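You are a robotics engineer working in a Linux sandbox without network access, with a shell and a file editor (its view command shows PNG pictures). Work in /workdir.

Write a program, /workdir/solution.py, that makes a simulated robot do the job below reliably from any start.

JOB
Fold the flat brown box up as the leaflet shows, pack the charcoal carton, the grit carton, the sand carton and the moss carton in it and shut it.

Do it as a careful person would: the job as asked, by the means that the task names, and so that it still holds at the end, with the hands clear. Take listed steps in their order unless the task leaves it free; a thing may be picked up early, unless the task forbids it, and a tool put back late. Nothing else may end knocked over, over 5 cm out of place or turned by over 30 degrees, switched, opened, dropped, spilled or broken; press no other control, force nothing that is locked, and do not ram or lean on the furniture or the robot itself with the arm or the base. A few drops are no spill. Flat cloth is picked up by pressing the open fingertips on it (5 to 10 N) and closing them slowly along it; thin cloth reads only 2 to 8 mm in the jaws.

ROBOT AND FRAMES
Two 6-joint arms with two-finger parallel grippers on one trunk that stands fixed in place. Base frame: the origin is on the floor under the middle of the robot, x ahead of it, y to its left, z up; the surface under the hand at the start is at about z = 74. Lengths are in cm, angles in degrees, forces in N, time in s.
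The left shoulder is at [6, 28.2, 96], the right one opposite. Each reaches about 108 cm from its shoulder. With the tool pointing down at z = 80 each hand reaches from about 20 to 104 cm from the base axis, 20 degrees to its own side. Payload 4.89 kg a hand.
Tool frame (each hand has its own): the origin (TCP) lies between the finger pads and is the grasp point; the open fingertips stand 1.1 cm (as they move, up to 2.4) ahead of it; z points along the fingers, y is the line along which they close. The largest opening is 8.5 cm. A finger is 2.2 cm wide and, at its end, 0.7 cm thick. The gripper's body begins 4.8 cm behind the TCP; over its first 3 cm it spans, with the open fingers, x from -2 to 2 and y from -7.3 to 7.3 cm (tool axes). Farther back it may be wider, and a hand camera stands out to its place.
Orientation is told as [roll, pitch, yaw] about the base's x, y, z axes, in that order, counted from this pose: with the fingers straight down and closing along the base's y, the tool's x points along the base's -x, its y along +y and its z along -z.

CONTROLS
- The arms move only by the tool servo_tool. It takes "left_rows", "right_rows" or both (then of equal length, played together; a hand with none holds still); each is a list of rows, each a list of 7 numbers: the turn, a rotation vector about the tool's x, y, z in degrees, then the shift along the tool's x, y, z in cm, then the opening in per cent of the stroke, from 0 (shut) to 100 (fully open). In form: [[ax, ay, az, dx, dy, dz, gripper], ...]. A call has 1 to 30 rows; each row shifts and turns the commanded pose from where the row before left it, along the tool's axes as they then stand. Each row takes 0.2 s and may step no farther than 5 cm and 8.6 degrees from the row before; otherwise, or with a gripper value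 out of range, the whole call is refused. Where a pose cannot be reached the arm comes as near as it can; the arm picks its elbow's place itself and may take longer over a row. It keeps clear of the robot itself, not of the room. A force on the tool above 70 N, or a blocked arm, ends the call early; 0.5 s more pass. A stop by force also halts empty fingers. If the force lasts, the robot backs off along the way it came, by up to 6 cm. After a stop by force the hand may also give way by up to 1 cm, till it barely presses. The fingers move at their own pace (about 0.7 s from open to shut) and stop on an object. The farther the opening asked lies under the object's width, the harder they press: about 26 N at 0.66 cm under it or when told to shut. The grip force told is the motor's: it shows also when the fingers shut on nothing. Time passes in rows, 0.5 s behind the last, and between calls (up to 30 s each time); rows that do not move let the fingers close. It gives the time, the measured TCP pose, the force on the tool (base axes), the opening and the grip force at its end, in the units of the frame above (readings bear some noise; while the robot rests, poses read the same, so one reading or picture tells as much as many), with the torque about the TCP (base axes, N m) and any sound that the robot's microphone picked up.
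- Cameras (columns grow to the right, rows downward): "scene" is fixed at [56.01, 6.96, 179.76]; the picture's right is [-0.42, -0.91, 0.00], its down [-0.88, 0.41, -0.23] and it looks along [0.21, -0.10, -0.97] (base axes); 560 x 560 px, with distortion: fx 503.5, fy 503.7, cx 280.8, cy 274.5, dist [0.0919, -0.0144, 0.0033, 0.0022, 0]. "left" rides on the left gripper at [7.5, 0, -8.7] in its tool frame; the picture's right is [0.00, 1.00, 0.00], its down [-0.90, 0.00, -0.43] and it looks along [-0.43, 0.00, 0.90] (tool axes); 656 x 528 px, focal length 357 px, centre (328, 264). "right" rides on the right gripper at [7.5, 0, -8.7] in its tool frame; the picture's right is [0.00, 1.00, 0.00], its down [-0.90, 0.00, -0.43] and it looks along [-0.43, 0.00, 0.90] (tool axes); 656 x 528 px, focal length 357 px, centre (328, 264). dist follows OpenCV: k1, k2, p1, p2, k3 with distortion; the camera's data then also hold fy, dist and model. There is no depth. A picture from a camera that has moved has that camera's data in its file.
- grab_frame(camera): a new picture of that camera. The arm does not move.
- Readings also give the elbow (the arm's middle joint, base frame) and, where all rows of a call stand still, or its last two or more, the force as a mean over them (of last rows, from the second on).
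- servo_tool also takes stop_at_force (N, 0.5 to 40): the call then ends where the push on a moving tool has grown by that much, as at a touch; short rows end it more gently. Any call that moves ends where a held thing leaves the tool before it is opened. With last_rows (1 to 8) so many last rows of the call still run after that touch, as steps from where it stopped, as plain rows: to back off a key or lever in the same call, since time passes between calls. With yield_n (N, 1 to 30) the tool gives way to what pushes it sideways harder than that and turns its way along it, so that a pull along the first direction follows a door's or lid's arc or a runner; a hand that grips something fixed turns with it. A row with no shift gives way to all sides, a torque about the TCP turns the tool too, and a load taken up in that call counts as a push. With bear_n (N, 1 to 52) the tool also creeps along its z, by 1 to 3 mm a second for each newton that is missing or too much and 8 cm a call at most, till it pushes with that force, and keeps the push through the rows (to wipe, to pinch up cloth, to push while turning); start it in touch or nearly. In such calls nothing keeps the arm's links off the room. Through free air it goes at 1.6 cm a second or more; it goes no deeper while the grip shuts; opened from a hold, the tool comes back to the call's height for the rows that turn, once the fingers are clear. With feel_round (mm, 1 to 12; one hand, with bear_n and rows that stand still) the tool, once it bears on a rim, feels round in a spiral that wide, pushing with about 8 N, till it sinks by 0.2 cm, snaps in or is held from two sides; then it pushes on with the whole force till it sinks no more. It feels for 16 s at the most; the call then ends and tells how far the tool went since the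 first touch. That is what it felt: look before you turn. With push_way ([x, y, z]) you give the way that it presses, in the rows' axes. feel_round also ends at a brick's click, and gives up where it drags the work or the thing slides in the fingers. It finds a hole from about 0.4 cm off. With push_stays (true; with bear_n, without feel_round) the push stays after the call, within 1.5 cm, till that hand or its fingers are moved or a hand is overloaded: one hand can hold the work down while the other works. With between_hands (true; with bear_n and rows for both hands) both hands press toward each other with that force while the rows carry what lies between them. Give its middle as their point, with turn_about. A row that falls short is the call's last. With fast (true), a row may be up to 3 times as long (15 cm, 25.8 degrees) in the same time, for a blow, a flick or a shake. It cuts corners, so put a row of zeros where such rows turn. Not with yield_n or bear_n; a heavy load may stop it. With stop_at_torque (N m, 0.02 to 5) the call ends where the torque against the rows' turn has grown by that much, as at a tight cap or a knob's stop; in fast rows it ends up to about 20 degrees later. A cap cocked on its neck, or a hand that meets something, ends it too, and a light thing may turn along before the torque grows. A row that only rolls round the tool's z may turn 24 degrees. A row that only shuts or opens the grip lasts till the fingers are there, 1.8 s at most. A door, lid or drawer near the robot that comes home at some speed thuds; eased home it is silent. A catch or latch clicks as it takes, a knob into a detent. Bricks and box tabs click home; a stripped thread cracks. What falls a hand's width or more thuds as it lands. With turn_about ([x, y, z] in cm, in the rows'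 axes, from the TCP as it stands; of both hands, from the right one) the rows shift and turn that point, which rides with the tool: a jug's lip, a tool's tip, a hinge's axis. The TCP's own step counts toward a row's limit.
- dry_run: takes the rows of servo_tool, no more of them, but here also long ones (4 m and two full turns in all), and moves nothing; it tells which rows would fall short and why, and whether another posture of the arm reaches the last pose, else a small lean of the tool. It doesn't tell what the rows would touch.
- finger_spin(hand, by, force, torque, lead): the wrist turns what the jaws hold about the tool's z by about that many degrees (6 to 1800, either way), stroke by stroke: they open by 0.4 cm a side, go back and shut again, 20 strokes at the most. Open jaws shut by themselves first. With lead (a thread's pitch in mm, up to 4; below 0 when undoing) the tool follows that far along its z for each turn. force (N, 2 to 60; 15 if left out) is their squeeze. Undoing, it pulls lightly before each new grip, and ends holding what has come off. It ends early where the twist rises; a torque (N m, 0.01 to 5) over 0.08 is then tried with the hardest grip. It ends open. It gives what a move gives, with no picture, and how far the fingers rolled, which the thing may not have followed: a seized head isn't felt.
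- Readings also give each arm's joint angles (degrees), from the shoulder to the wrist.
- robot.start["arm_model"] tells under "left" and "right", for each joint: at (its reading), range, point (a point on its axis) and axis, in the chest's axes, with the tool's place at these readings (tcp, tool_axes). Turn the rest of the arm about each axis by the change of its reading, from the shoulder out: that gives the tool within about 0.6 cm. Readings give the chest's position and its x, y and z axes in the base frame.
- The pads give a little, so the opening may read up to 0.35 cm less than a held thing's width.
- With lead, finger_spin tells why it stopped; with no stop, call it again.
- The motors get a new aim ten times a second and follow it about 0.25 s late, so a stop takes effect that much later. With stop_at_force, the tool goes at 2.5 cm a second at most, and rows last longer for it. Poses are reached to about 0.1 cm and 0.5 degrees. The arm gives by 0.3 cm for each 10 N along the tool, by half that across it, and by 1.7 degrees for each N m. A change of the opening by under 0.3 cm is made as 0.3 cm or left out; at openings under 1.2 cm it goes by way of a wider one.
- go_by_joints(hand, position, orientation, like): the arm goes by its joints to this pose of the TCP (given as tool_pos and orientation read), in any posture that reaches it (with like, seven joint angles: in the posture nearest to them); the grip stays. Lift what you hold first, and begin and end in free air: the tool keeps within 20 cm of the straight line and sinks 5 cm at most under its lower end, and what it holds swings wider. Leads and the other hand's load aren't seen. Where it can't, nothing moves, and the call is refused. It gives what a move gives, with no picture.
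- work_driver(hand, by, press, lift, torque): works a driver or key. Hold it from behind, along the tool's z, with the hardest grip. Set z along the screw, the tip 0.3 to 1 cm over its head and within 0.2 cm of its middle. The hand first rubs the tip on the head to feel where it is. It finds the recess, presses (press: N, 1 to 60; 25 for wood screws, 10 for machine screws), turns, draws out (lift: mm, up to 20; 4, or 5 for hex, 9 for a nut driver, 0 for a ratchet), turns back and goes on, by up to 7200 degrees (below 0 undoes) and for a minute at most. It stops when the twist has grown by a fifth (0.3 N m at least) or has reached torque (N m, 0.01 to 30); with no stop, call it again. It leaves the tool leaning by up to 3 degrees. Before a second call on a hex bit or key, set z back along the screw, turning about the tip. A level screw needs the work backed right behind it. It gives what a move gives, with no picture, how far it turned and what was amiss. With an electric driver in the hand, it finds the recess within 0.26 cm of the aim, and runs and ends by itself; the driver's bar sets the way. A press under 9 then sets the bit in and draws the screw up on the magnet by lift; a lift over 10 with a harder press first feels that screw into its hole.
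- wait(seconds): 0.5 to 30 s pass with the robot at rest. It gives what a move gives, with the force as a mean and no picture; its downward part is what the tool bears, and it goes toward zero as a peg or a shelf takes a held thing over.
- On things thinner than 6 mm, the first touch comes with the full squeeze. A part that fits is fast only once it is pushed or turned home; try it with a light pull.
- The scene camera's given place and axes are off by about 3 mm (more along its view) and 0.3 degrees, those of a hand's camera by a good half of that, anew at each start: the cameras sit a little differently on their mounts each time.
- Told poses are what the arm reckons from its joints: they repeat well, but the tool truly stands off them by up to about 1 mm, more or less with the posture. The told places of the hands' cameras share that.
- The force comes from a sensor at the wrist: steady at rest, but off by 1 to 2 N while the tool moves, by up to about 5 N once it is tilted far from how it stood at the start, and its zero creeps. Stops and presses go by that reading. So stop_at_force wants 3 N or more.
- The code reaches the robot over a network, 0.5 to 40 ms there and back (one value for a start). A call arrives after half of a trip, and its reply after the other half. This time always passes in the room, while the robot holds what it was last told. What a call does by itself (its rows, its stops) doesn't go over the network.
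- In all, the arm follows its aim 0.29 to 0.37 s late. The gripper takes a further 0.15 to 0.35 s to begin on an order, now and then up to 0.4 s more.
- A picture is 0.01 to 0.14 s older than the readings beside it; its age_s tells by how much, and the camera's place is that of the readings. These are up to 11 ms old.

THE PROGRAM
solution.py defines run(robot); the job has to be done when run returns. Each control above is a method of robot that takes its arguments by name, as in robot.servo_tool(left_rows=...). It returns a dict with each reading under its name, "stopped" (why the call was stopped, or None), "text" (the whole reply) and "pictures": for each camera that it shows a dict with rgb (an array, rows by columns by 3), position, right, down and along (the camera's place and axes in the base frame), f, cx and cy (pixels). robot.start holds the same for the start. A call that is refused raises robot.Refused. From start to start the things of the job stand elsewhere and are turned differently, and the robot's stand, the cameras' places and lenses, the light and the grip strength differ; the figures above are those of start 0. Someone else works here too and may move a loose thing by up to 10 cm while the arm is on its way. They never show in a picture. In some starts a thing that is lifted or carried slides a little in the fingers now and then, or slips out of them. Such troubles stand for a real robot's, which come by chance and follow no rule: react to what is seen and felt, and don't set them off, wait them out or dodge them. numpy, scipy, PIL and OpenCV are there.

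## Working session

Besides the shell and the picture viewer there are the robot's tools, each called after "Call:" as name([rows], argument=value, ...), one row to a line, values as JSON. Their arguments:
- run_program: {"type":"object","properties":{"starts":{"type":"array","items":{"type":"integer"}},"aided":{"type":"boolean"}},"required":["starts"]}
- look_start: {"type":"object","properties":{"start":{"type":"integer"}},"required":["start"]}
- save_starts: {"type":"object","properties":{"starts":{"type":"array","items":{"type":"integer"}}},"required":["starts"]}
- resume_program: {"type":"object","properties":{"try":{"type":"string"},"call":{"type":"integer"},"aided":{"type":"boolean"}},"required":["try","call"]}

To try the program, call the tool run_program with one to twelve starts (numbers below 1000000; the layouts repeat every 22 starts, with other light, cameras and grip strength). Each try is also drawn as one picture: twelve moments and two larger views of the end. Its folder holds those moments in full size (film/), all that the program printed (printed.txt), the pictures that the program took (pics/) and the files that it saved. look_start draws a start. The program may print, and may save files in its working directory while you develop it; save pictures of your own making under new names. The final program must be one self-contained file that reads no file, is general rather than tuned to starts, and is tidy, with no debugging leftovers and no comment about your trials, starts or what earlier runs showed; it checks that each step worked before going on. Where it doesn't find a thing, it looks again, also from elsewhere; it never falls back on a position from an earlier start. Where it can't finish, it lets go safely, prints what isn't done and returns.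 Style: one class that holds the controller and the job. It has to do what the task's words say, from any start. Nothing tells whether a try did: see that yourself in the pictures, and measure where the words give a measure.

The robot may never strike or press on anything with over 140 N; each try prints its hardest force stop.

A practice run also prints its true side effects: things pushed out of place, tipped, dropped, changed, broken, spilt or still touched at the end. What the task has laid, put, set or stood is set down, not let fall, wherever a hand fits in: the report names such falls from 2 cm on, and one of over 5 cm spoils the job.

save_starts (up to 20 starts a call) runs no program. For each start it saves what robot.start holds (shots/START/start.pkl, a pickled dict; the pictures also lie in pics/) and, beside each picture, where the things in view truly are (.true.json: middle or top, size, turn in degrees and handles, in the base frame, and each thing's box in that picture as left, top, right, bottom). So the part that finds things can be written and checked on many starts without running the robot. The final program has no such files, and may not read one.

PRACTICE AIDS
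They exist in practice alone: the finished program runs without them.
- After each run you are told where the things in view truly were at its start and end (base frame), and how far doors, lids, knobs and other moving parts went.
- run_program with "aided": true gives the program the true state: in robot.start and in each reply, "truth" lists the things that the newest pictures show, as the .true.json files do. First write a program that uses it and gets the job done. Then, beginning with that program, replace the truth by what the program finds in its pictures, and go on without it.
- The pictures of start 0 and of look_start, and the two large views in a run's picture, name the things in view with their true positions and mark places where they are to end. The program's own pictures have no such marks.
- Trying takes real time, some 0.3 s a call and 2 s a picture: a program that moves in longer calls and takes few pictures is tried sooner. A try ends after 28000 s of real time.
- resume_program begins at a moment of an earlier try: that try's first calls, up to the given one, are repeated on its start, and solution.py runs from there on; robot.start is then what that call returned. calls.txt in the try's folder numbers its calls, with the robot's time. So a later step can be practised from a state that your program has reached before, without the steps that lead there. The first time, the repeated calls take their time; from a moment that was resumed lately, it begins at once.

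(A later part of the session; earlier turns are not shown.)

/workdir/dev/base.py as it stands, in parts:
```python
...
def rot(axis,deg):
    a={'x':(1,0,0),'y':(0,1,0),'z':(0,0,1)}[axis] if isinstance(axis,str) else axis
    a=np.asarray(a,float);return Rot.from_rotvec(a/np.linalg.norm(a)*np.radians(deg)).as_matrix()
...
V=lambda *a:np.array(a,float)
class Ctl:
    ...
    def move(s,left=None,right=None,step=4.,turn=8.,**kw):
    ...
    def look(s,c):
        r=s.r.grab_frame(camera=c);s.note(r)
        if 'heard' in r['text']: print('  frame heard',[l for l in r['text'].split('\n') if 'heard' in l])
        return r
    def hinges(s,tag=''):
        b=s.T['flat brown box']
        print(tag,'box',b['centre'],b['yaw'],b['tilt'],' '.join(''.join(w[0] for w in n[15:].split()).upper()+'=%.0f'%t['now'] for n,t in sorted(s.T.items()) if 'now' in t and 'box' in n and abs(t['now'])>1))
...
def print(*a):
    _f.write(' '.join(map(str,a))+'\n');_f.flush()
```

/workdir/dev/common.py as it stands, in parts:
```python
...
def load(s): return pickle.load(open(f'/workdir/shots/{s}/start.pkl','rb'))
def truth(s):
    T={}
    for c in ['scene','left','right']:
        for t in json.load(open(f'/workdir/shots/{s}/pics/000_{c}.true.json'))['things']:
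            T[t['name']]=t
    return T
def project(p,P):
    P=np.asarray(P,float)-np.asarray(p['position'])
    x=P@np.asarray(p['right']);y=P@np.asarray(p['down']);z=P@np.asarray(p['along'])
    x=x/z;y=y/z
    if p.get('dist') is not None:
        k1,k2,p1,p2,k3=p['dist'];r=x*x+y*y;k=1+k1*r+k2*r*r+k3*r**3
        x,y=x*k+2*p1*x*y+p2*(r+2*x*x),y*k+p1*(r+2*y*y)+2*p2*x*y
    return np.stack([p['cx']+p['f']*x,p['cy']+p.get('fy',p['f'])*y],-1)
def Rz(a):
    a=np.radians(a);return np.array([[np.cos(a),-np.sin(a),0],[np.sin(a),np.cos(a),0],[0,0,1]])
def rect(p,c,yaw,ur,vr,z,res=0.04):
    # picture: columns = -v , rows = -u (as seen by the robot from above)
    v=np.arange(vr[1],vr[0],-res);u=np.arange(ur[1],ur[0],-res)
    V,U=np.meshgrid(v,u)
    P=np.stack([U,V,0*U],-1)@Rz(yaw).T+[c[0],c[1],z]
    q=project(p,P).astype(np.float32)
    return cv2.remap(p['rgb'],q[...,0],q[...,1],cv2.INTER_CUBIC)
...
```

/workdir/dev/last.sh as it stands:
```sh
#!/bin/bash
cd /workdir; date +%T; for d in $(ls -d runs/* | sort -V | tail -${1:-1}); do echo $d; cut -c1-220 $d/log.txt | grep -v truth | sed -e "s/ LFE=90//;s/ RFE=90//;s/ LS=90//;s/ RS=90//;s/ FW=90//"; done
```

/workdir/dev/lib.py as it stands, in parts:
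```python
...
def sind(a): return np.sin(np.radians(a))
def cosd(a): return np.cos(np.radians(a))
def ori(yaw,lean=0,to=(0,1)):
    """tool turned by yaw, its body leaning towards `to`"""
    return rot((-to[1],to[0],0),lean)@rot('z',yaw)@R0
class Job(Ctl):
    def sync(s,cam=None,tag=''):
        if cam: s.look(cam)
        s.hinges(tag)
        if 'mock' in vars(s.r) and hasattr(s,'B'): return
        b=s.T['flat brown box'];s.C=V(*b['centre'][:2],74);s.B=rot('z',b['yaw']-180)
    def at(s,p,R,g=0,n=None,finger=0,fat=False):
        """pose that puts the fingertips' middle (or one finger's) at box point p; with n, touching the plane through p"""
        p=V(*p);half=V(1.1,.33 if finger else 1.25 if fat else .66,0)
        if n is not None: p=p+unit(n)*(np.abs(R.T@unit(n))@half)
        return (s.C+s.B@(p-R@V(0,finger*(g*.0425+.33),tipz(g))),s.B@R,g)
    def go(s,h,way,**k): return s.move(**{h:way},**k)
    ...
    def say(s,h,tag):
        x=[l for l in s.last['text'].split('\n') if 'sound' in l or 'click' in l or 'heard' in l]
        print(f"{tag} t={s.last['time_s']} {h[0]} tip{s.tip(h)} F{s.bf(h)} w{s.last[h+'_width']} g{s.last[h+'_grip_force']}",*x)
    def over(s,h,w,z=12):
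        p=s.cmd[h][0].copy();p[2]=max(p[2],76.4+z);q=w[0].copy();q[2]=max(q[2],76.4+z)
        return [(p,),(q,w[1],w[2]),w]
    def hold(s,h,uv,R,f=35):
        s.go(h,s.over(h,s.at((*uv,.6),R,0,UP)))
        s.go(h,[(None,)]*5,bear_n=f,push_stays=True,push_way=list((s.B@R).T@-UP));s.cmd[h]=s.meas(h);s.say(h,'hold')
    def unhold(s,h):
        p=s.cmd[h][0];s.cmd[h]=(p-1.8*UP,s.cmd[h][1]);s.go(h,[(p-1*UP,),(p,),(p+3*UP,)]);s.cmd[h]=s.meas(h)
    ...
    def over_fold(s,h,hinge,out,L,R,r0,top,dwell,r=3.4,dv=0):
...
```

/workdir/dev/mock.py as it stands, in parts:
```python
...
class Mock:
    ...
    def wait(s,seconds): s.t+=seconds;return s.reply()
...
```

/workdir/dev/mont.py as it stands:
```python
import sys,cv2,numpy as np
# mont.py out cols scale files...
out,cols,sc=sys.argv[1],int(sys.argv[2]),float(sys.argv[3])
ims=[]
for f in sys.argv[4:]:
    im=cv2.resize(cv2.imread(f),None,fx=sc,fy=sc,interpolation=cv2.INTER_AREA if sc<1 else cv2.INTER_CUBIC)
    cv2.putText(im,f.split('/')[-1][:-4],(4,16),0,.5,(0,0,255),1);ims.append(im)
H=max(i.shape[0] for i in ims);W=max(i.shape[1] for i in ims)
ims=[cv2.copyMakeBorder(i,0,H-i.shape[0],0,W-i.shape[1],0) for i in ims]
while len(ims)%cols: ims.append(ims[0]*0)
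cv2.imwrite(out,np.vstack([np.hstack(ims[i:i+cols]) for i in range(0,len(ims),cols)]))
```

```bash
cd /workdir/dev; tail -3 ../runs/026_start17/calls.txt; cat > e11.py <<'EOF'
def run(robot):
    c=Job(robot);c.look('right');c.C=V(73.1,-5.25,74);c.B=rot('z',-1.3)
    if 'mock' in vars(robot): c.go('left',[c.at((0,-21.5,.6),ori(0,42,(0,1)))])
    def see(t=''):
        c.look('scene');c.look('left');c.hinges(t)
    c.go('right',c.over('right',c.at((15,-22.5,.4),ori(90)),8)+[c.at((8.4+4.45*cosd(a),-22.5,max(.4,4.45*sind(a)-1.2)),ori(90),0,(1,0,0)) for a in(15,30,45)])
    c.over_fold('right',(8.25,-22.5),(1,0),4.45,ori(90),(3.1,2),174,5,dv=-3)
    c.go('right',c.over('right',c.at((0,-35,3),ori(90)),8))
    c.unhold('left');c.go('left',[c.at((0,-19,8),ori(0,42,(0,1)))],step=1);see('released')
    c.go('left',[c.at((0,-8,14),ori(0,25,(0,1))),c.at((0,1,7),ori(0,20,(0,1)))]);c.go('left',[c.at((0,2,1),ori(0,20,(0,1)))],step=1);see('down')
    c.hold('left',(0,2),ori(0,25,(0,1)));see('held')
EOF
cat base.py lib.py e11.py > ../solution.py; python3 mock.py 17 72.6 -5
```

```text
177 313.9 s servo_tool
178 313.9 s grab_frame
179 313.9 s grab_frame
call 2 ['right'] gap 1.9 err 0.0 elbow 54 low 999 w5 1.00 wall 20 tab 1.6 run:170 go:89 
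calls 11 t 26.099999999999998
```

Call:
resume_program(try="026_start17", call=177, aided=true)

```text
start 17: the program ran to its end; ended at 337 s after 19 calls; force stops 0; side effects: kit box roll is still touched; picture: runs/027_start17/film.png
truly, at the start (base frame, cm): flat brown box middle [80.2, -7.4, 74.2], turned 174.0 degrees; charcoal carton middle [66.6, 17.3, 75.0], turned 89.0 degrees; flat brown box inside top [80.2, -7.6, 74.3], turned 174.0 degrees; grit carton middle [83.5, 19.6, 75.0], turned -45.0 degrees; sand carton middle [81.2, 35.5, 75.0], turned -126.0 degrees; moss carton middle [99.5, 21.7, 75.0], turned -151.0 degrees; corner post middle [81.8, 46.5, 81.9], turned -90.0 degrees; finial middle [68.2, 43.4, 75.4], turned -90.0 degrees; flat brown box right back ear middle [67.8, -17.5, 74.2], turned to -0.0 degrees (shut 90.0, open 0.0); finial middle [72.8, 43.4, 75.4], turned -90.0 degrees; corner post middle [86.4, 46.5, 81.9], turned -90.0 degrees; finial middle [68.2, 48.0, 75.4], turned -90.0 degrees; finial middle [72.8, 48.0, 75.4], turned -90.0 degrees; flat brown box right side middle [68.9, -6.3, 74.2], turned to -0.0 degrees (shut 90.0, open 0.0); flat brown box right lid wing middle [67.8, -28.8, 74.1], turned to -0.0 degrees (shut 90.0, open 0.0); corner post middle [91.0, 46.5, 81.9], turned -90.0 degrees
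truly, at the end (base frame, cm): flat brown box middle [73.1, -5.1, 74.1], turned 179.0 degrees; charcoal carton middle [66.6, 17.3, 75.0], turned 89.0 degrees; flat brown box inside top [73.1, -5.3, 74.3], turned 179.0 degrees; grit carton middle [83.5, 19.6, 75.0], turned -45.0 degrees; sand carton middle [81.2, 35.5, 75.0], turned -126.0 degrees; moss carton middle [99.5, 21.7, 75.0], turned -151.0 degrees; flat brown box inner wall middle [73.3, 2.9, 76.8], turned to 84.9 degrees (shut 90.0, open 0.0); flat brown box wall top middle [73.3, 3.2, 79.4], turned to 95.0 degrees (shut 90.0, open 0.0); flat brown box front wall middle [73.3, 3.6, 76.8], turned to 89.5 degrees (shut 90.0, open 0.0); flat brown box right front ear middle [67.6, 3.3, 76.8], turned to 89.6 degrees (shut 90.0, open 0.0); flat brown box lid flap middle [72.6, -33.2, 84.9], turned to 78.2 degrees (shut 90.0, open 0.0); flat brown box left side middle [81.8, -5.3, 76.8], turned to 89.8 degrees (shut 90.0, open 0.0); flat brown box right side middle [64.5, -5.0, 76.8], turned to 89.8 degrees (shut 90.0, open 0.0); flat brown box left back ear middle [78.7, -13.4, 76.8], turned to 93.9 degrees (shut 90.0, open 0.0); flat brown box right back ear middle [67.2, -13.1, 76.8], turned to 94.2 degrees (shut 90.0, open 0.0); flat brown box lid middle [72.7, -26.1, 79.5], turned to -1.8 degrees (shut 90.0, open 0.0)
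truly, parts that move: flat brown box right back ear turns from 90 (shut) to 0 (open) degrees: -0 at the start, -0 to 94.2 on the way, 94.2 at the end; flat brown box right side turns from 90 (shut) to 0 (open) degrees: -0 at the start, -0 to 89.8 on the way, 89.8 at the end; flat brown box right lid wing turns from 90 (shut) to 0 (open) degrees: -0 at the start, -0 to 161.2 on the way, 86.4 at the end; flat brown box lid turns from 90 (shut) to 0 (open) degrees: 0.1 at the start, -1.8 to 0.1 on the way, -1.8 at the end; flat brown box back wall turns from 90 (shut) to 0 (open) degrees: 24.4 at the start, 23.3 to 24.4 on the way, 24 at the end; flat brown box left lid wing turns from 90 (shut) to 0 (open) degrees: 0.2 at the start, 0.2 to 168.6 on the way, 90.6 at the end; flat brown box left back ear turns from 90 (shut) to 0 (open) degrees: 93.9 at the start, 93.9 to 93.9 on the way, 93.9 at the end; flat brown box lid flap turns from 90 (shut) to 0 (open) degrees: 0.4 at the start, 0.3 to 146.1 on the way, 78.2 at the end
```

```bash
/workdir/dev/last.sh | sed -e 's/ IW=9.//;s/ WT=8.//;s/ .BE=9.//g'; cd /workdir/runs/027*/pics; tail -3 ../calls.txt; python3 ../../../dev/mont.py ../../../dev/m0.png 2 0.9 $(ls *_scene.png | tail -3 | sed -n '1p;3p')
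```

```text
01:52:26
runs/027_start17
 folded t=321.3 r tip[  5.49 -25.47   0.89] F[-0.79 -0.52  4.1 ] w0.0 g15.7
 box [73.1, -6.0, 77.7] 179.0 24 BW=24 LLW=169 LF=78 RLW=86
 box [73.1, -6.0, 77.7] 179.0 24 BW=24 LLW=91 LF=78 RLW=86
released box [73.1, -5.2, 74.1] 179.0 0 BW=24 LLW=91 L=-2 LF=78 RLW=86
down box [73.1, -5.2, 74.1] 179.0 0 BW=24 LLW=91 L=-2 LF=78 RLW=86
hold t=336.6 l tip[0.15 2.19 1.53] F[-5.64 -2.63 34.8 ] w0.0 g15.3
held box [73.1, -5.1, 74.1] 179.0 0 BW=24 IW=85 LLW=91 L=-2 LF=78 RLW=86 WT=95
194 336.6 s servo_tool
195 336.6 s grab_frame
196 336.6 s grab_frame
```

View /workdir/dev/m0.png

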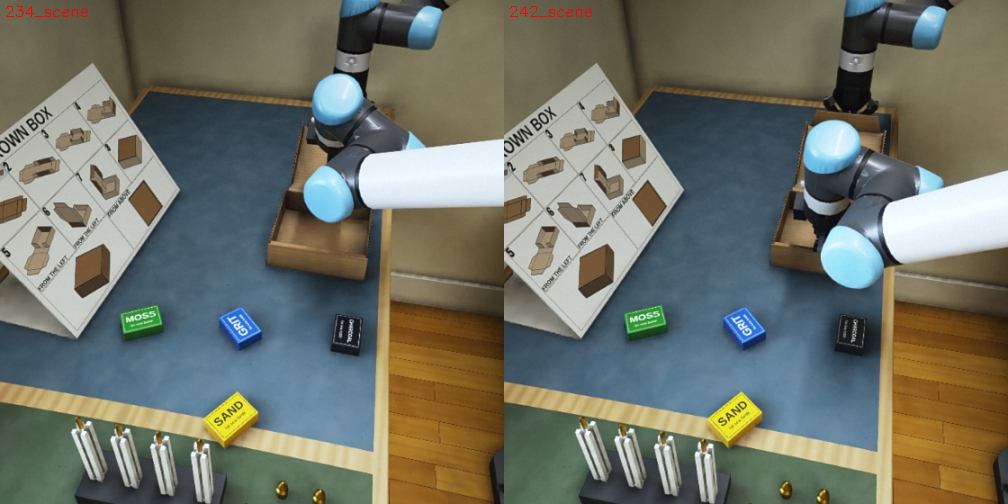

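```bash
cd /workdir/dev; cat > e12.py <<'EOF'
def run(robot):
    c=Job(robot);c.sync('left')
    if 'mock' in vars(robot): c.go('left',[c.at((0,2,.6),ori(0,25,(0,1)))]);c.go('right',[c.at((0,-35,3),ori(90))])
    def see(t=''):
        c.look('scene');c.look('right');c.hinges(t)
    c.unhold('left');RL=ori(-90,45,(0,1))
    c.go('left',[c.at((0,3,9),ori(0,25,(0,1))),c.at((0,12,9),RL,70),c.at((0,11,4.5),RL,70),c.at((0,8.9,4.5),RL,70,(0,1,0))])
    def q(g,r,lean,b=None):
        b=np.interp(g,[22,106,135,160,180],[24,30,62,80,88]) if b is None else b
        H=V(0,-8.65-5.3*cosd(b),.15+5.3*sind(b));n=V(0,-sind(g),-cosd(g))
        return c.at(H+r*V(0,-cosd(g),sind(g))+.15*n,ori(90,lean,(0,-1)),0,n)
    def corner(g,lean):
        R=ori(90,lean,(0,-1));p=V(0,-13.5,2.3)+16*V(0,-cosd(g),sind(g))
        return c.at(p+2*R[:,2]+1.1*R[:,0],R)
    c.go('right',[c.at((0,-32,6.4),ori(90))]+[corner(g,l) for g,l in((22,0),(32,0),(42,5),(52,15),(62,25))]+[q(70,13,30),q(85,12,30),q(100,12,30)],step=2);c.say('right','100');see()
    for g in(112,124,136,148,160,170,180,183):
        c.go('right',[q(g,12,30)],step=1);c.say('right',str(g));see()
    c.go('right',[(None,)]*10);c.go('right',[q(150,12,30)],step=1);see('free')
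    c.go('left',[c.at((0,14,10),RL,70)]);robot.wait(seconds=5);see('later');c.look('left')
EOF
cat base.py lib.py e12.py > ../solution.py; python3 mock.py 17 72.6 -5
```

```text
calls 16 t 34.2
```

Call:
resume_program(try="027_start17", call=194, aided=true)

```text
start 17: the program ran to its end; ended at 369 s after 39 calls; force stops 1, the hardest at 79 N; side effects: kit box lid is still touched; picture: runs/028_start17/film.png
truly, at the start (base frame, cm): flat brown box middle [80.2, -7.4, 74.2], turned 174.0 degrees; charcoal carton middle [66.6, 17.3, 75.0], turned 89.0 degrees; flat brown box inside top [80.2, -7.6, 74.3], turned 174.0 degrees; grit carton middle [83.5, 19.6, 75.0], turned -45.0 degrees; sand carton middle [81.2, 35.5, 75.0], turned -126.0 degrees; moss carton middle [99.5, 21.7, 75.0], turned -151.0 degrees; corner post middle [81.8, 46.5, 81.9], turned -90.0 degrees; finial middle [68.2, 43.4, 75.4], turned -90.0 degrees; flat brown box right back ear middle [67.8, -17.5, 74.2], turned to -0.0 degrees (shut 90.0, open 0.0); finial middle [72.8, 43.4, 75.4], turned -90.0 degrees; corner post middle [86.4, 46.5, 81.9], turned -90.0 degrees; finial middle [68.2, 48.0, 75.4], turned -90.0 degrees; finial middle [72.8, 48.0, 75.4], turned -90.0 degrees; flat brown box right side middle [68.9, -6.3, 74.2], turned to -0.0 degrees (shut 90.0, open 0.0); flat brown box right lid wing middle [67.8, -28.8, 74.1], turned to -0.0 degrees (shut 90.0, open 0.0); corner post middle [91.0, 46.5, 81.9], turned -90.0 degrees
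truly, at the end (base frame, cm): flat brown box middle [73.3, -4.9, 74.1], turned 180.0 degrees; charcoal carton middle [66.6, 17.3, 75.0], turned 89.0 degrees; grit carton middle [83.5, 19.6, 75.0], turned -45.0 degrees; sand carton middle [81.2, 35.5, 75.0], turned -126.0 degrees; moss carton middle [99.5, 21.7, 75.0], turned -151.0 degrees; flat brown box lid middle [73.3, -7.1, 83.7], turned to 64.3 degrees (shut 90.0, open 0.0); flat brown box lid flap middle [73.3, 1.6, 86.7], turned to 66.6 degrees (shut 90.0, open 0.0); flat brown box wall top middle [73.3, 3.5, 79.4], turned to 92.0 degrees (shut 90.0, open 0.0); flat brown box right lid wing middle [65.0, -5.7, 82.1], turned to 87.8 degrees (shut 90.0, open 0.0); flat brown box left lid wing middle [81.4, -5.8, 82.1], turned to 90.6 degrees (shut 90.0, open 0.0); flat brown box front wall middle [73.3, 3.8, 76.8], turned to 89.5 degrees (shut 90.0, open 0.0); flat brown box back wall middle [73.2, -13.8, 76.8], turned to 84.0 degrees (shut 90.0, open 0.0); flat brown box right side middle [64.6, -4.8, 76.8], turned to 89.7 degrees (shut 90.0, open 0.0); flat brown box right back ear middle [67.5, -13.0, 76.8], turned to 92.0 degrees (shut 90.0, open 0.0); flat brown box left side middle [81.9, -4.9, 76.8], turned to 89.7 degrees (shut 90.0, open 0.0); flat brown box left back ear middle [79.0, -13.1, 76.8], turned to 92.1 degrees (shut 90.0, open 0.0)
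truly, parts that move: flat brown box right back ear turns from 90 (shut) to 0 (open) degrees: -0 at the start, -0 to 94.2 on the way, 92 at the end; flat brown box right side turns from 90 (shut) to 0 (open) degrees: -0 at the start, -0 to 89.8 on the way, 89.7 at the end; flat brown box right lid wing turns from 90 (shut) to 0 (open) degrees: -0 at the start, -0 to 88 on the way, 87.8 at the end; flat brown box lid turns from 90 (shut) to 0 (open) degrees: 0.1 at the start, -2.9 to 80.9 on the way, 64.3 at the end; flat brown box lid flap turns from 90 (shut) to 0 (open) degrees: 78.3 at the start, 66.6 to 78.3 on the way, 66.6 at the end; flat brown box back wall turns from 90 (shut) to 0 (open) degrees: 23.8 at the start, 23.3 to 90.6 on the way, 84 at the end; flat brown box left lid wing turns from 90 (shut) to 0 (open) degrees: 29.3 at the start, 29.3 to 168.6 on the way, 90.6 at the end; flat brown box left back ear turns from 90 (shut) to 0 (open) degrees: 93.9 at the start, 92.1 to 95.4 on the way, 92.1 at the end
```

```bash
/workdir/dev/last.sh | sed -e 's/ IW=[89].//;s/ WT=[89].//'; cd /workdir/runs/028*/pics; python3 ../../../dev/mont.py ../../../dev/m0.png 3 0.7 $(ls *_scene.png | tail -11 | sed -n '2p;5p;8p;11p') $(ls *_left.png | tail -1) $(ls *_right.png | tail -1)
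```

```text
01:55:46
runs/028_start17
 box [73.1, -5.1, 74.1] 179.0 0 BW=25 LBE=94 LLW=91 L=-2 LF=78 RBE=94 RLW=86
100 t=347.4 r tip[  0.15 -12.17  14.8 ] F[ 0.73 -1.59 -0.9 ] w0.0 g11.4
 box [73.1, -5.1, 74.2] 179.0 1 BW=25 LBE=94 LLW=91 L=-3 LF=78 RBE=94 RLW=86
112 t=348.7 r tip[ 0.07 -9.18 14.78] F[ 0.93 -1.58 -0.8 ] w0.0 g11.0
 box [73.1, -5.1, 74.2] 179.0 0 BW=91 LBE=94 LLW=91 L=2 LF=78 RBE=94 RLW=86
124 t=350.2 r tip[ 0.09 -5.93 14.53] F[ 1.52 -1.07 -0.2 ] w0.0 g10.9
 box [73.1, -5.2, 74.4] 179.0 1 BW=91 LBE=94 LLW=91 L=20 LF=78 RBE=94 RLW=86
136 t=351.7 r tip[ 0.15 -2.8  13.55] F[ 0.43 -1.79  0.2 ] w0.0 g10.9
 box [73.1, -5.4, 74.8] 179.0 4 BW=91 LBE=95 LLW=91 L=38 LF=78 RBE=94 RLW=86
148 t=353.2 r tip[ 0.19 -0.32 11.77] F[ 1.13 -1.48  0.6 ] w0.0 g11.2
 box [73.1, -5.4, 74.7] 179.0 4 BW=91 LBE=95 LLW=91 L=54 LF=78 RBE=94 RLW=88
160 t=354.6 r tip[0.18 1.5  9.8 ] F[ 0.83 -1.69  0.1 ] w0.0 g11.4
 box [73.1, -5.1, 74.1] 179.0 0 BW=91 LBE=95 LLW=91 L=67 LF=78 RBE=94 RLW=88
170 t=355.9 r tip[0.23 2.28 8.53] F[-1.48 -6.83  9.3 ] w0.0 g11.0
 box [73.2, -5.0, 74.1] 179.0 0 BW=91 LBE=95 LLW=91 L=75 LF=78 RBE=94 RLW=88
  OFF right [ 0.22 -0.66  1.84] [-10.3 -17.6  39.7]
180 t=357.0 r tip[0.24 2.49 7.98] F[ -9.99 -17.78  39.7 ] w0.0 g10.6
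 box [73.2, -4.9, 74.1] 179.0 0 BW=91 LBE=95 LLW=91 L=78 LF=73 RBE=94 RLW=88
  stopped: stopped in row 3 (right hand): the force on the tool passed its limit at 79 N (the readings are from after the stop); the commanded pose is now the measured one
183 t=358.2 r tip[0.28 2.59 7.58] F[-1.53 -3.93  4.6 ] w0.0 g10.5
 box [73.3, -4.8, 74.1] 180.0 0 BW=91 LBE=95 LLW=91 L=81 LF=67 RBE=94 RLW=88
free box [73.3, -4.9, 74.1] 180.0 0 BW=84 LBE=95 LLW=91 L=64 LF=67 RBE=94 RLW=88
  OFF left [ 0.02  0.64 -1.36] [ 0.2 -0.7 -0.1]
later box [73.3, -4.9, 74.1] 180.0 0 BW=84 LBE=95 LLW=91 L=64 LF=67 RBE=94 RLW=88
```

View /workdir/dev/m0.png

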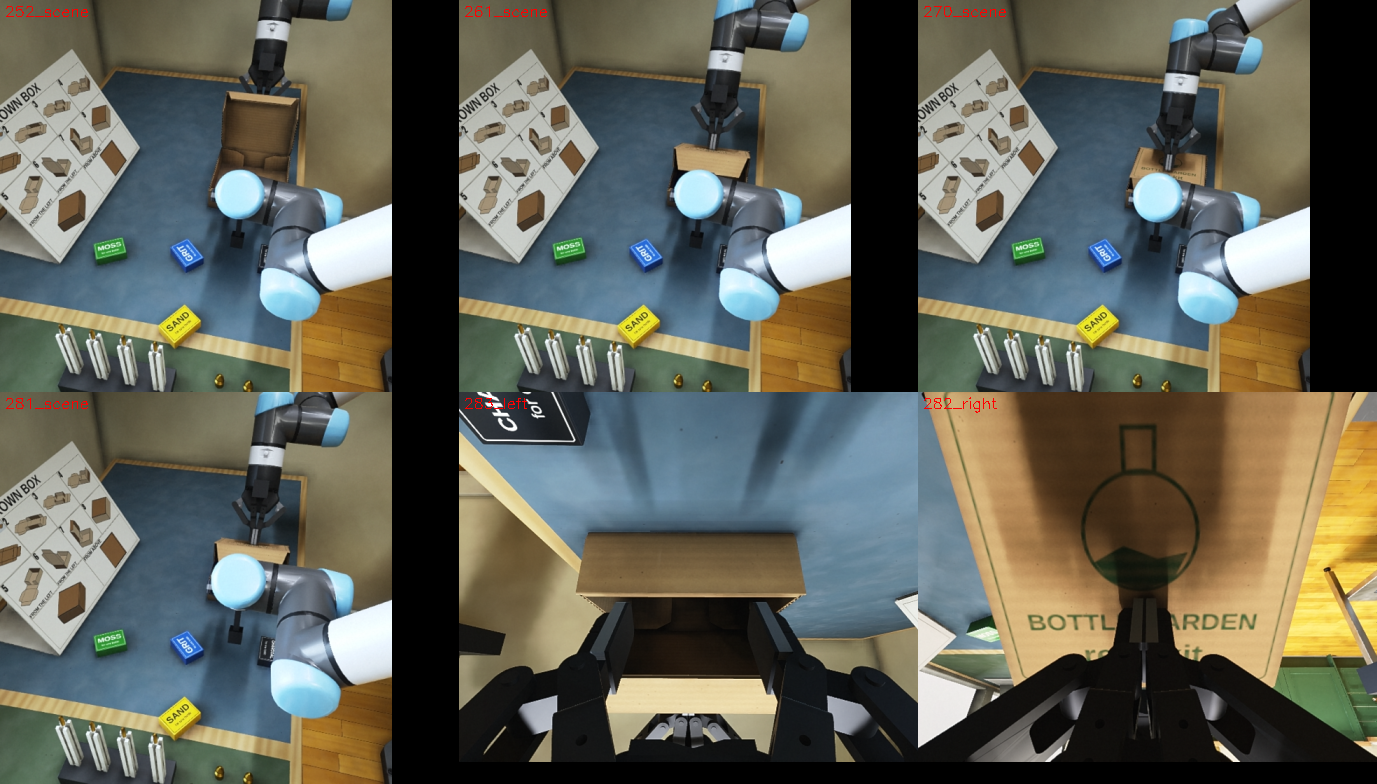

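```bash
cd /workdir/dev; grep " 354.6" ../runs/028_start17/calls.txt; cat > e12.py <<'EOF'
def run(robot):
    c=Job(robot);c.sync('left')
    def see(t=''):
        c.look('left');c.look('right');c.hinges(t)
    RL=ori(-90,45,(0,1))
    def q(g,r=12,lean=30,b=90):
        H=V(0,-8.65-5.3*cosd(b),.15+5.3*sind(b));n=V(0,-sind(g),-cosd(g))
        return c.at(H+r*V(0,-cosd(g),sind(g))+.15*n,ori(90,lean,(0,-1)),0,n)
    f=lambda v,z:c.at((0,v,z),RL,70,(0,1,0))
    c.move(left=[f(10.5,4.5),f(10.5,7.8)],right=[q(161)]);see('pre')
    c.go('left',[f(6.6,7.3)],step=1);c.say('left','tuck');see()
    c.go('right',[q(169)],step=.5);c.say('right','169');see()
    c.go('left',[f(12,8)]);see()
    for g in(174,179,181.5):
        c.go('right',[q(g,13)],step=.5);c.say('right',str(g));see()
    c.go('right',[q(165,13)],step=.5);see('free')
    c.go('right',[q(181.5,13)],step=.5);robot.wait(seconds=10);c.go('right',[q(165,13)],step=.5);see('free')
    robot.wait(seconds=5);see('later')
EOF
cat base.py lib.py e12.py > ../solution.py
```

```text
213 354.6 s servo_tool
214 354.6 s grab_frame
215 354.6 s grab_frame
```

Call:
resume_program(try="028_start17", call=213, aided=true)

```text
start 17: the program ran to its end; ended at 386 s after 33 calls; force stops 0; side effects: none; picture: runs/029_start17/film.png
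truly, at the start (base frame, cm): flat brown box middle [80.2, -7.4, 74.2], turned 174.0 degrees; charcoal carton middle [66.6, 17.3, 75.0], turned 89.0 degrees; flat brown box inside top [80.2, -7.6, 74.3], turned 174.0 degrees; grit carton middle [83.5, 19.6, 75.0], turned -45.0 degrees; sand carton middle [81.2, 35.5, 75.0], turned -126.0 degrees; moss carton middle [99.5, 21.7, 75.0], turned -151.0 degrees; corner post middle [81.8, 46.5, 81.9], turned -90.0 degrees; finial middle [68.2, 43.4, 75.4], turned -90.0 degrees; flat brown box right back ear middle [67.8, -17.5, 74.2], turned to -0.0 degrees (shut 90.0, open 0.0); finial middle [72.8, 43.4, 75.4], turned -90.0 degrees; corner post middle [86.4, 46.5, 81.9], turned -90.0 degrees; finial middle [68.2, 48.0, 75.4], turned -90.0 degrees; finial middle [72.8, 48.0, 75.4], turned -90.0 degrees; flat brown box right side middle [68.9, -6.3, 74.2], turned to -0.0 degrees (shut 90.0, open 0.0); flat brown box right lid wing middle [67.8, -28.8, 74.1], turned to -0.0 degrees (shut 90.0, open 0.0); corner post middle [91.0, 46.5, 81.9], turned -90.0 degrees
truly, at the end (base frame, cm): flat brown box middle [73.0, -3.2, 74.1], turned 179.0 degrees; charcoal carton middle [66.6, 17.3, 75.0], turned 89.0 degrees; grit carton middle [83.5, 19.6, 75.0], turned -45.0 degrees; sand carton middle [81.2, 35.5, 75.0], turned -126.0 degrees; moss carton middle [99.5, 21.7, 75.0], turned -151.0 degrees; flat brown box wall top middle [73.1, 5.1, 79.4], turned to 93.2 degrees (shut 90.0, open 0.0); flat brown box lid middle [73.0, -3.9, 79.4], turned to 92.5 degrees (shut 90.0, open 0.0); flat brown box front wall middle [73.1, 5.5, 76.8], turned to 89.5 degrees (shut 90.0, open 0.0); flat brown box inner wall middle [73.1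, 4.7, 76.8], turned to 86.0 degrees (shut 90.0, open 0.0); flat brown box lid flap middle [73.1, 4.3, 77.1], turned to 87.3 degrees (shut 90.0, open 0.0); flat brown box left lid wing middle [81.2, -3.7, 77.3], turned to 90.6 degrees (shut 90.0, open 0.0); flat brown box right lid wing middle [64.7, -3.5, 77.3], turned to 88.0 degrees (shut 90.0, open 0.0); flat brown box left side middle [81.6, -3.3, 76.8], turned to 89.7 degrees (shut 90.0, open 0.0); flat brown box right side middle [64.3, -3.1, 76.8], turned to 89.7 degrees (shut 90.0, open 0.0); flat brown box back wall middle [72.9, -12.0, 76.8], turned to 88.1 degrees (shut 90.0, open 0.0); finial middle [72.8, 43.4, 75.4], turned -90.0 degrees
truly, parts that move: flat brown box right back ear turns from 90 (shut) to 0 (open) degrees: -0 at the start, -0 to 95.7 on the way, 95.6 at the end; flat brown box right side turns from 90 (shut) to 0 (open) degrees: -0 at the start, -0 to 89.8 on the way, 89.7 at the end; flat brown box right lid wing turns from 90 (shut) to 0 (open) degrees: -0 at the start, -0 to 88.1 on the way, 88 at the end; flat brown box inner wall turns from 90 (shut) to 0 (open) degrees: 84.9 at the start, 84.9 to 86 on the way, 86 at the end; flat brown box wall top turns from 90 (shut) to 0 (open) degrees: 95 at the start, 93.2 to 95 on the way, 93.2 at the end; flat brown box front wall turns from 90 (shut) to 0 (open) degrees: 89.5 at the start, 89.5 to 90 on the way, 89.5 at the end; flat brown box right front ear turns from 90 (shut) to 0 (open) degrees: 89.6 at the start, 89.6 to 89.6 on the way, 89.6 at the end; flat brown box lid flap turns from 90 (shut) to 0 (open) degrees: 78.2 at the start, 78.1 to 149.7 on the way, 87.3 at the end
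```

```bash
/workdir/dev/last.sh | sed -e 's/ IW=[89].//;s/ WT=[89].//'
```

```text
01:58:42
runs/029_start17
 box [73.1, -5.1, 74.1] 179.0 0 BW=91 LBE=95 LLW=91 L=67 LF=78 RBE=96 RLW=88
pre box [72.9, -3.9, 74.1] 179.0 0 BW=91 LBE=95 LLW=91 L=68 LF=78 RBE=96 RLW=88
tuck t=357.2 l tip[-0.01  7.4   7.3 ] F[0.07 1.6  0.4 ] w5.96 g0.6
 box [72.9, -4.2, 74.1] 179.0 0 BW=90 LBE=95 LLW=91 L=70 LF=128 RBE=96 RLW=88
169 t=358.7 r tip[0.01 3.05 8.72] F[-0.36 -2.31  9.9 ] w0.0 g10.5
 box [72.9, -4.2, 74.1] 179.0 0 BW=91 LBE=95 LLW=91 L=74 LF=150 RBE=96 RLW=88
 box [72.9, -4.1, 74.1] 179.0 0 BW=90 LBE=95 LLW=91 L=78 LF=97 RBE=96 RLW=88
174 t=361.1 r tip[-0.03  4.27  7.39] F[ 0.71 -0.79  0.  ] w0.0 g10.6
 box [73.0, -3.2, 74.1] 179.0 0 BW=91 LBE=95 LLW=91 L=82 LF=96 RBE=96 RLW=88
179 t=362.4 r tip[-0.02  4.4   6.38] F[1.5  0.13 0.6 ] w0.0 g10.9
 box [73.0, -3.2, 74.1] 179.0 0 BW=91 LBE=95 LLW=91 L=88 LF=92 RBE=96 RLW=88
181.5 t=363.6 r tip[-0.04  4.41  5.88] F[1.39 0.72 0.5 ] w0.0 g11.1
 box [73.0, -3.2, 74.1] 179.0 0 BW=91 LBE=95 LLW=91 L=91 LF=90 RBE=96 RLW=88
free box [73.0, -3.2, 74.1] 179.0 0 BW=88 LBE=94 LLW=91 L=90 LF=90 RBE=96 RLW=88
free box [73.0, -3.2, 74.1] 179.0 0 BW=88 LBE=93 LLW=91 L=92 LF=87 RBE=96 RLW=88
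later box [73.0, -3.2, 74.1] 179.0 0 BW=88 LBE=93 LLW=91 L=92 LF=87 RBE=96 RLW=88
```

```bash
cd /workdir/dev; cat > t.py <<'EOF'
from common import *
np.set_printoptions(precision=2,suppress=True,linewidth=200)
S={}
def samp(p,P):
    q=project(p,P);H,W=p['rgb'].shape[:2];ok=(q[:,0]>0)&(q[:,0]<W-1)&(q[:,1]>0)&(q[:,1]<H-1)
    if ok.mean()<.9: return None
    q=q[ok].round().astype(int);return np.median(p['rgb'][q[:,1],q[:,0]],0)
g=np.stack(np.meshgrid(np.linspace(-1,1,9),np.linspace(-1,1,9),[0]),-1).reshape(-1,3)
for s in range(22):
    d=load(s);T=truth(s)
    for cam in('scene','left','right'):
        p=d['pictures'][cam];vis={t['name'] for t in json.load(open(f'/workdir/shots/{s}/pics/000_{cam}.true.json'))['things'] if 'box' in t}
        for n,t in T.items():
            if ('carton' in n or n=='flat brown box') and n in vis:
                c=samp(p,(g*np.array(t['size'])*.42)@Rz(t['yaw']).T+[*t['centre'][:2],t['foot_top_z'][1]])
                if c is not None: S.setdefault(n,[]).append(c)
        b=T['flat brown box']['centre']
        P=g*[12,25,0]+[80,b[1]+15,74];q=project(p,P);H,W=p['rgb'].shape[:2];ok=(q[:,0]>0)&(q[:,0]<W-1)&(q[:,1]>0)&(q[:,1]<H-1);q=q[ok].astype(int);c=p['rgb'][q[:,1],q[:,0]].astype(float);c=c[c[:,2]>c[:,0]*1.1+3]
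        if len(c)>8: S.setdefault('mat',[]).append(np.median(c,0))
for n,c in S.items():
    c=np.array(c,float)+4;f=np.stack([np.log(c[:,2]/c[:,0]),np.log(c[:,1]/np.sqrt(c[:,0]*c[:,2])),c.max(1)],1)
    print(n,len(c));print(np.percentile(f,[0,10,50,90,100],axis=0).T)
ims=[]
for s in (0,4,6,10,12,19):
    d=load(s);p=d['pictures']['scene'];im=rect(p,(0,0),0,(50,125),(-80,55),74,.25)[:,:,::-1].copy()
    for y in range(-80,55,10): cv2.line(im,(int((55-y)*4),290),(int((55-y)*4),300 if y else 270),(0,255,0))
    for x in range(50,125,10): cv2.line(im,(0,int((125-x)*4)),(10 if x!=100 else 25,int((125-x)*4)),(0,255,0))
    ims.append(im)
cv2.imwrite('m0.png',np.vstack([np.hstack(ims[i:i+2]) for i in range(0,6,2)]))
EOF
python3 t.py
```

```text
flat brown box 46
[[ -0.62  -0.57  -0.5   -0.37   0.06]
 [  0.06   0.08   0.1    0.12   0.17]
 [144.   177.5  204.5  225.   259.  ]]
charcoal carton 43
[[ -0.14  -0.06   0.07   0.2    0.3 ]
 [ -0.04  -0.02   0.01   0.04   0.04]
 [ 38.    49.2   71.   110.4  241.  ]]
grit carton 47
[[ -0.37   0.5    0.83   1.18   1.5 ]
 [ -0.07  -0.02   0.06   0.15   0.16]
 [ 15.   186.8  217.   241.2  259.  ]]
sand carton 48
[[ -2.31  -1.92  -1.44  -0.26   0.14]
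 [  0.02   0.04   0.65   0.89   1.08]
 [ 16.   166.7  231.   249.6  259.  ]]
moss carton 48
[[ -0.14  -0.08   0.01   0.12   0.18]
 [  0.     0.06   0.53   0.74   0.86]
 [ 46.   106.9  183.5  228.4  259.  ]]
mat 62
[[  0.19   0.24   0.33   0.41   0.5 ]
 [  0.02   0.04   0.06   0.08   0.11]
 [103.   127.3  147.75 176.25 225.  ]]
```

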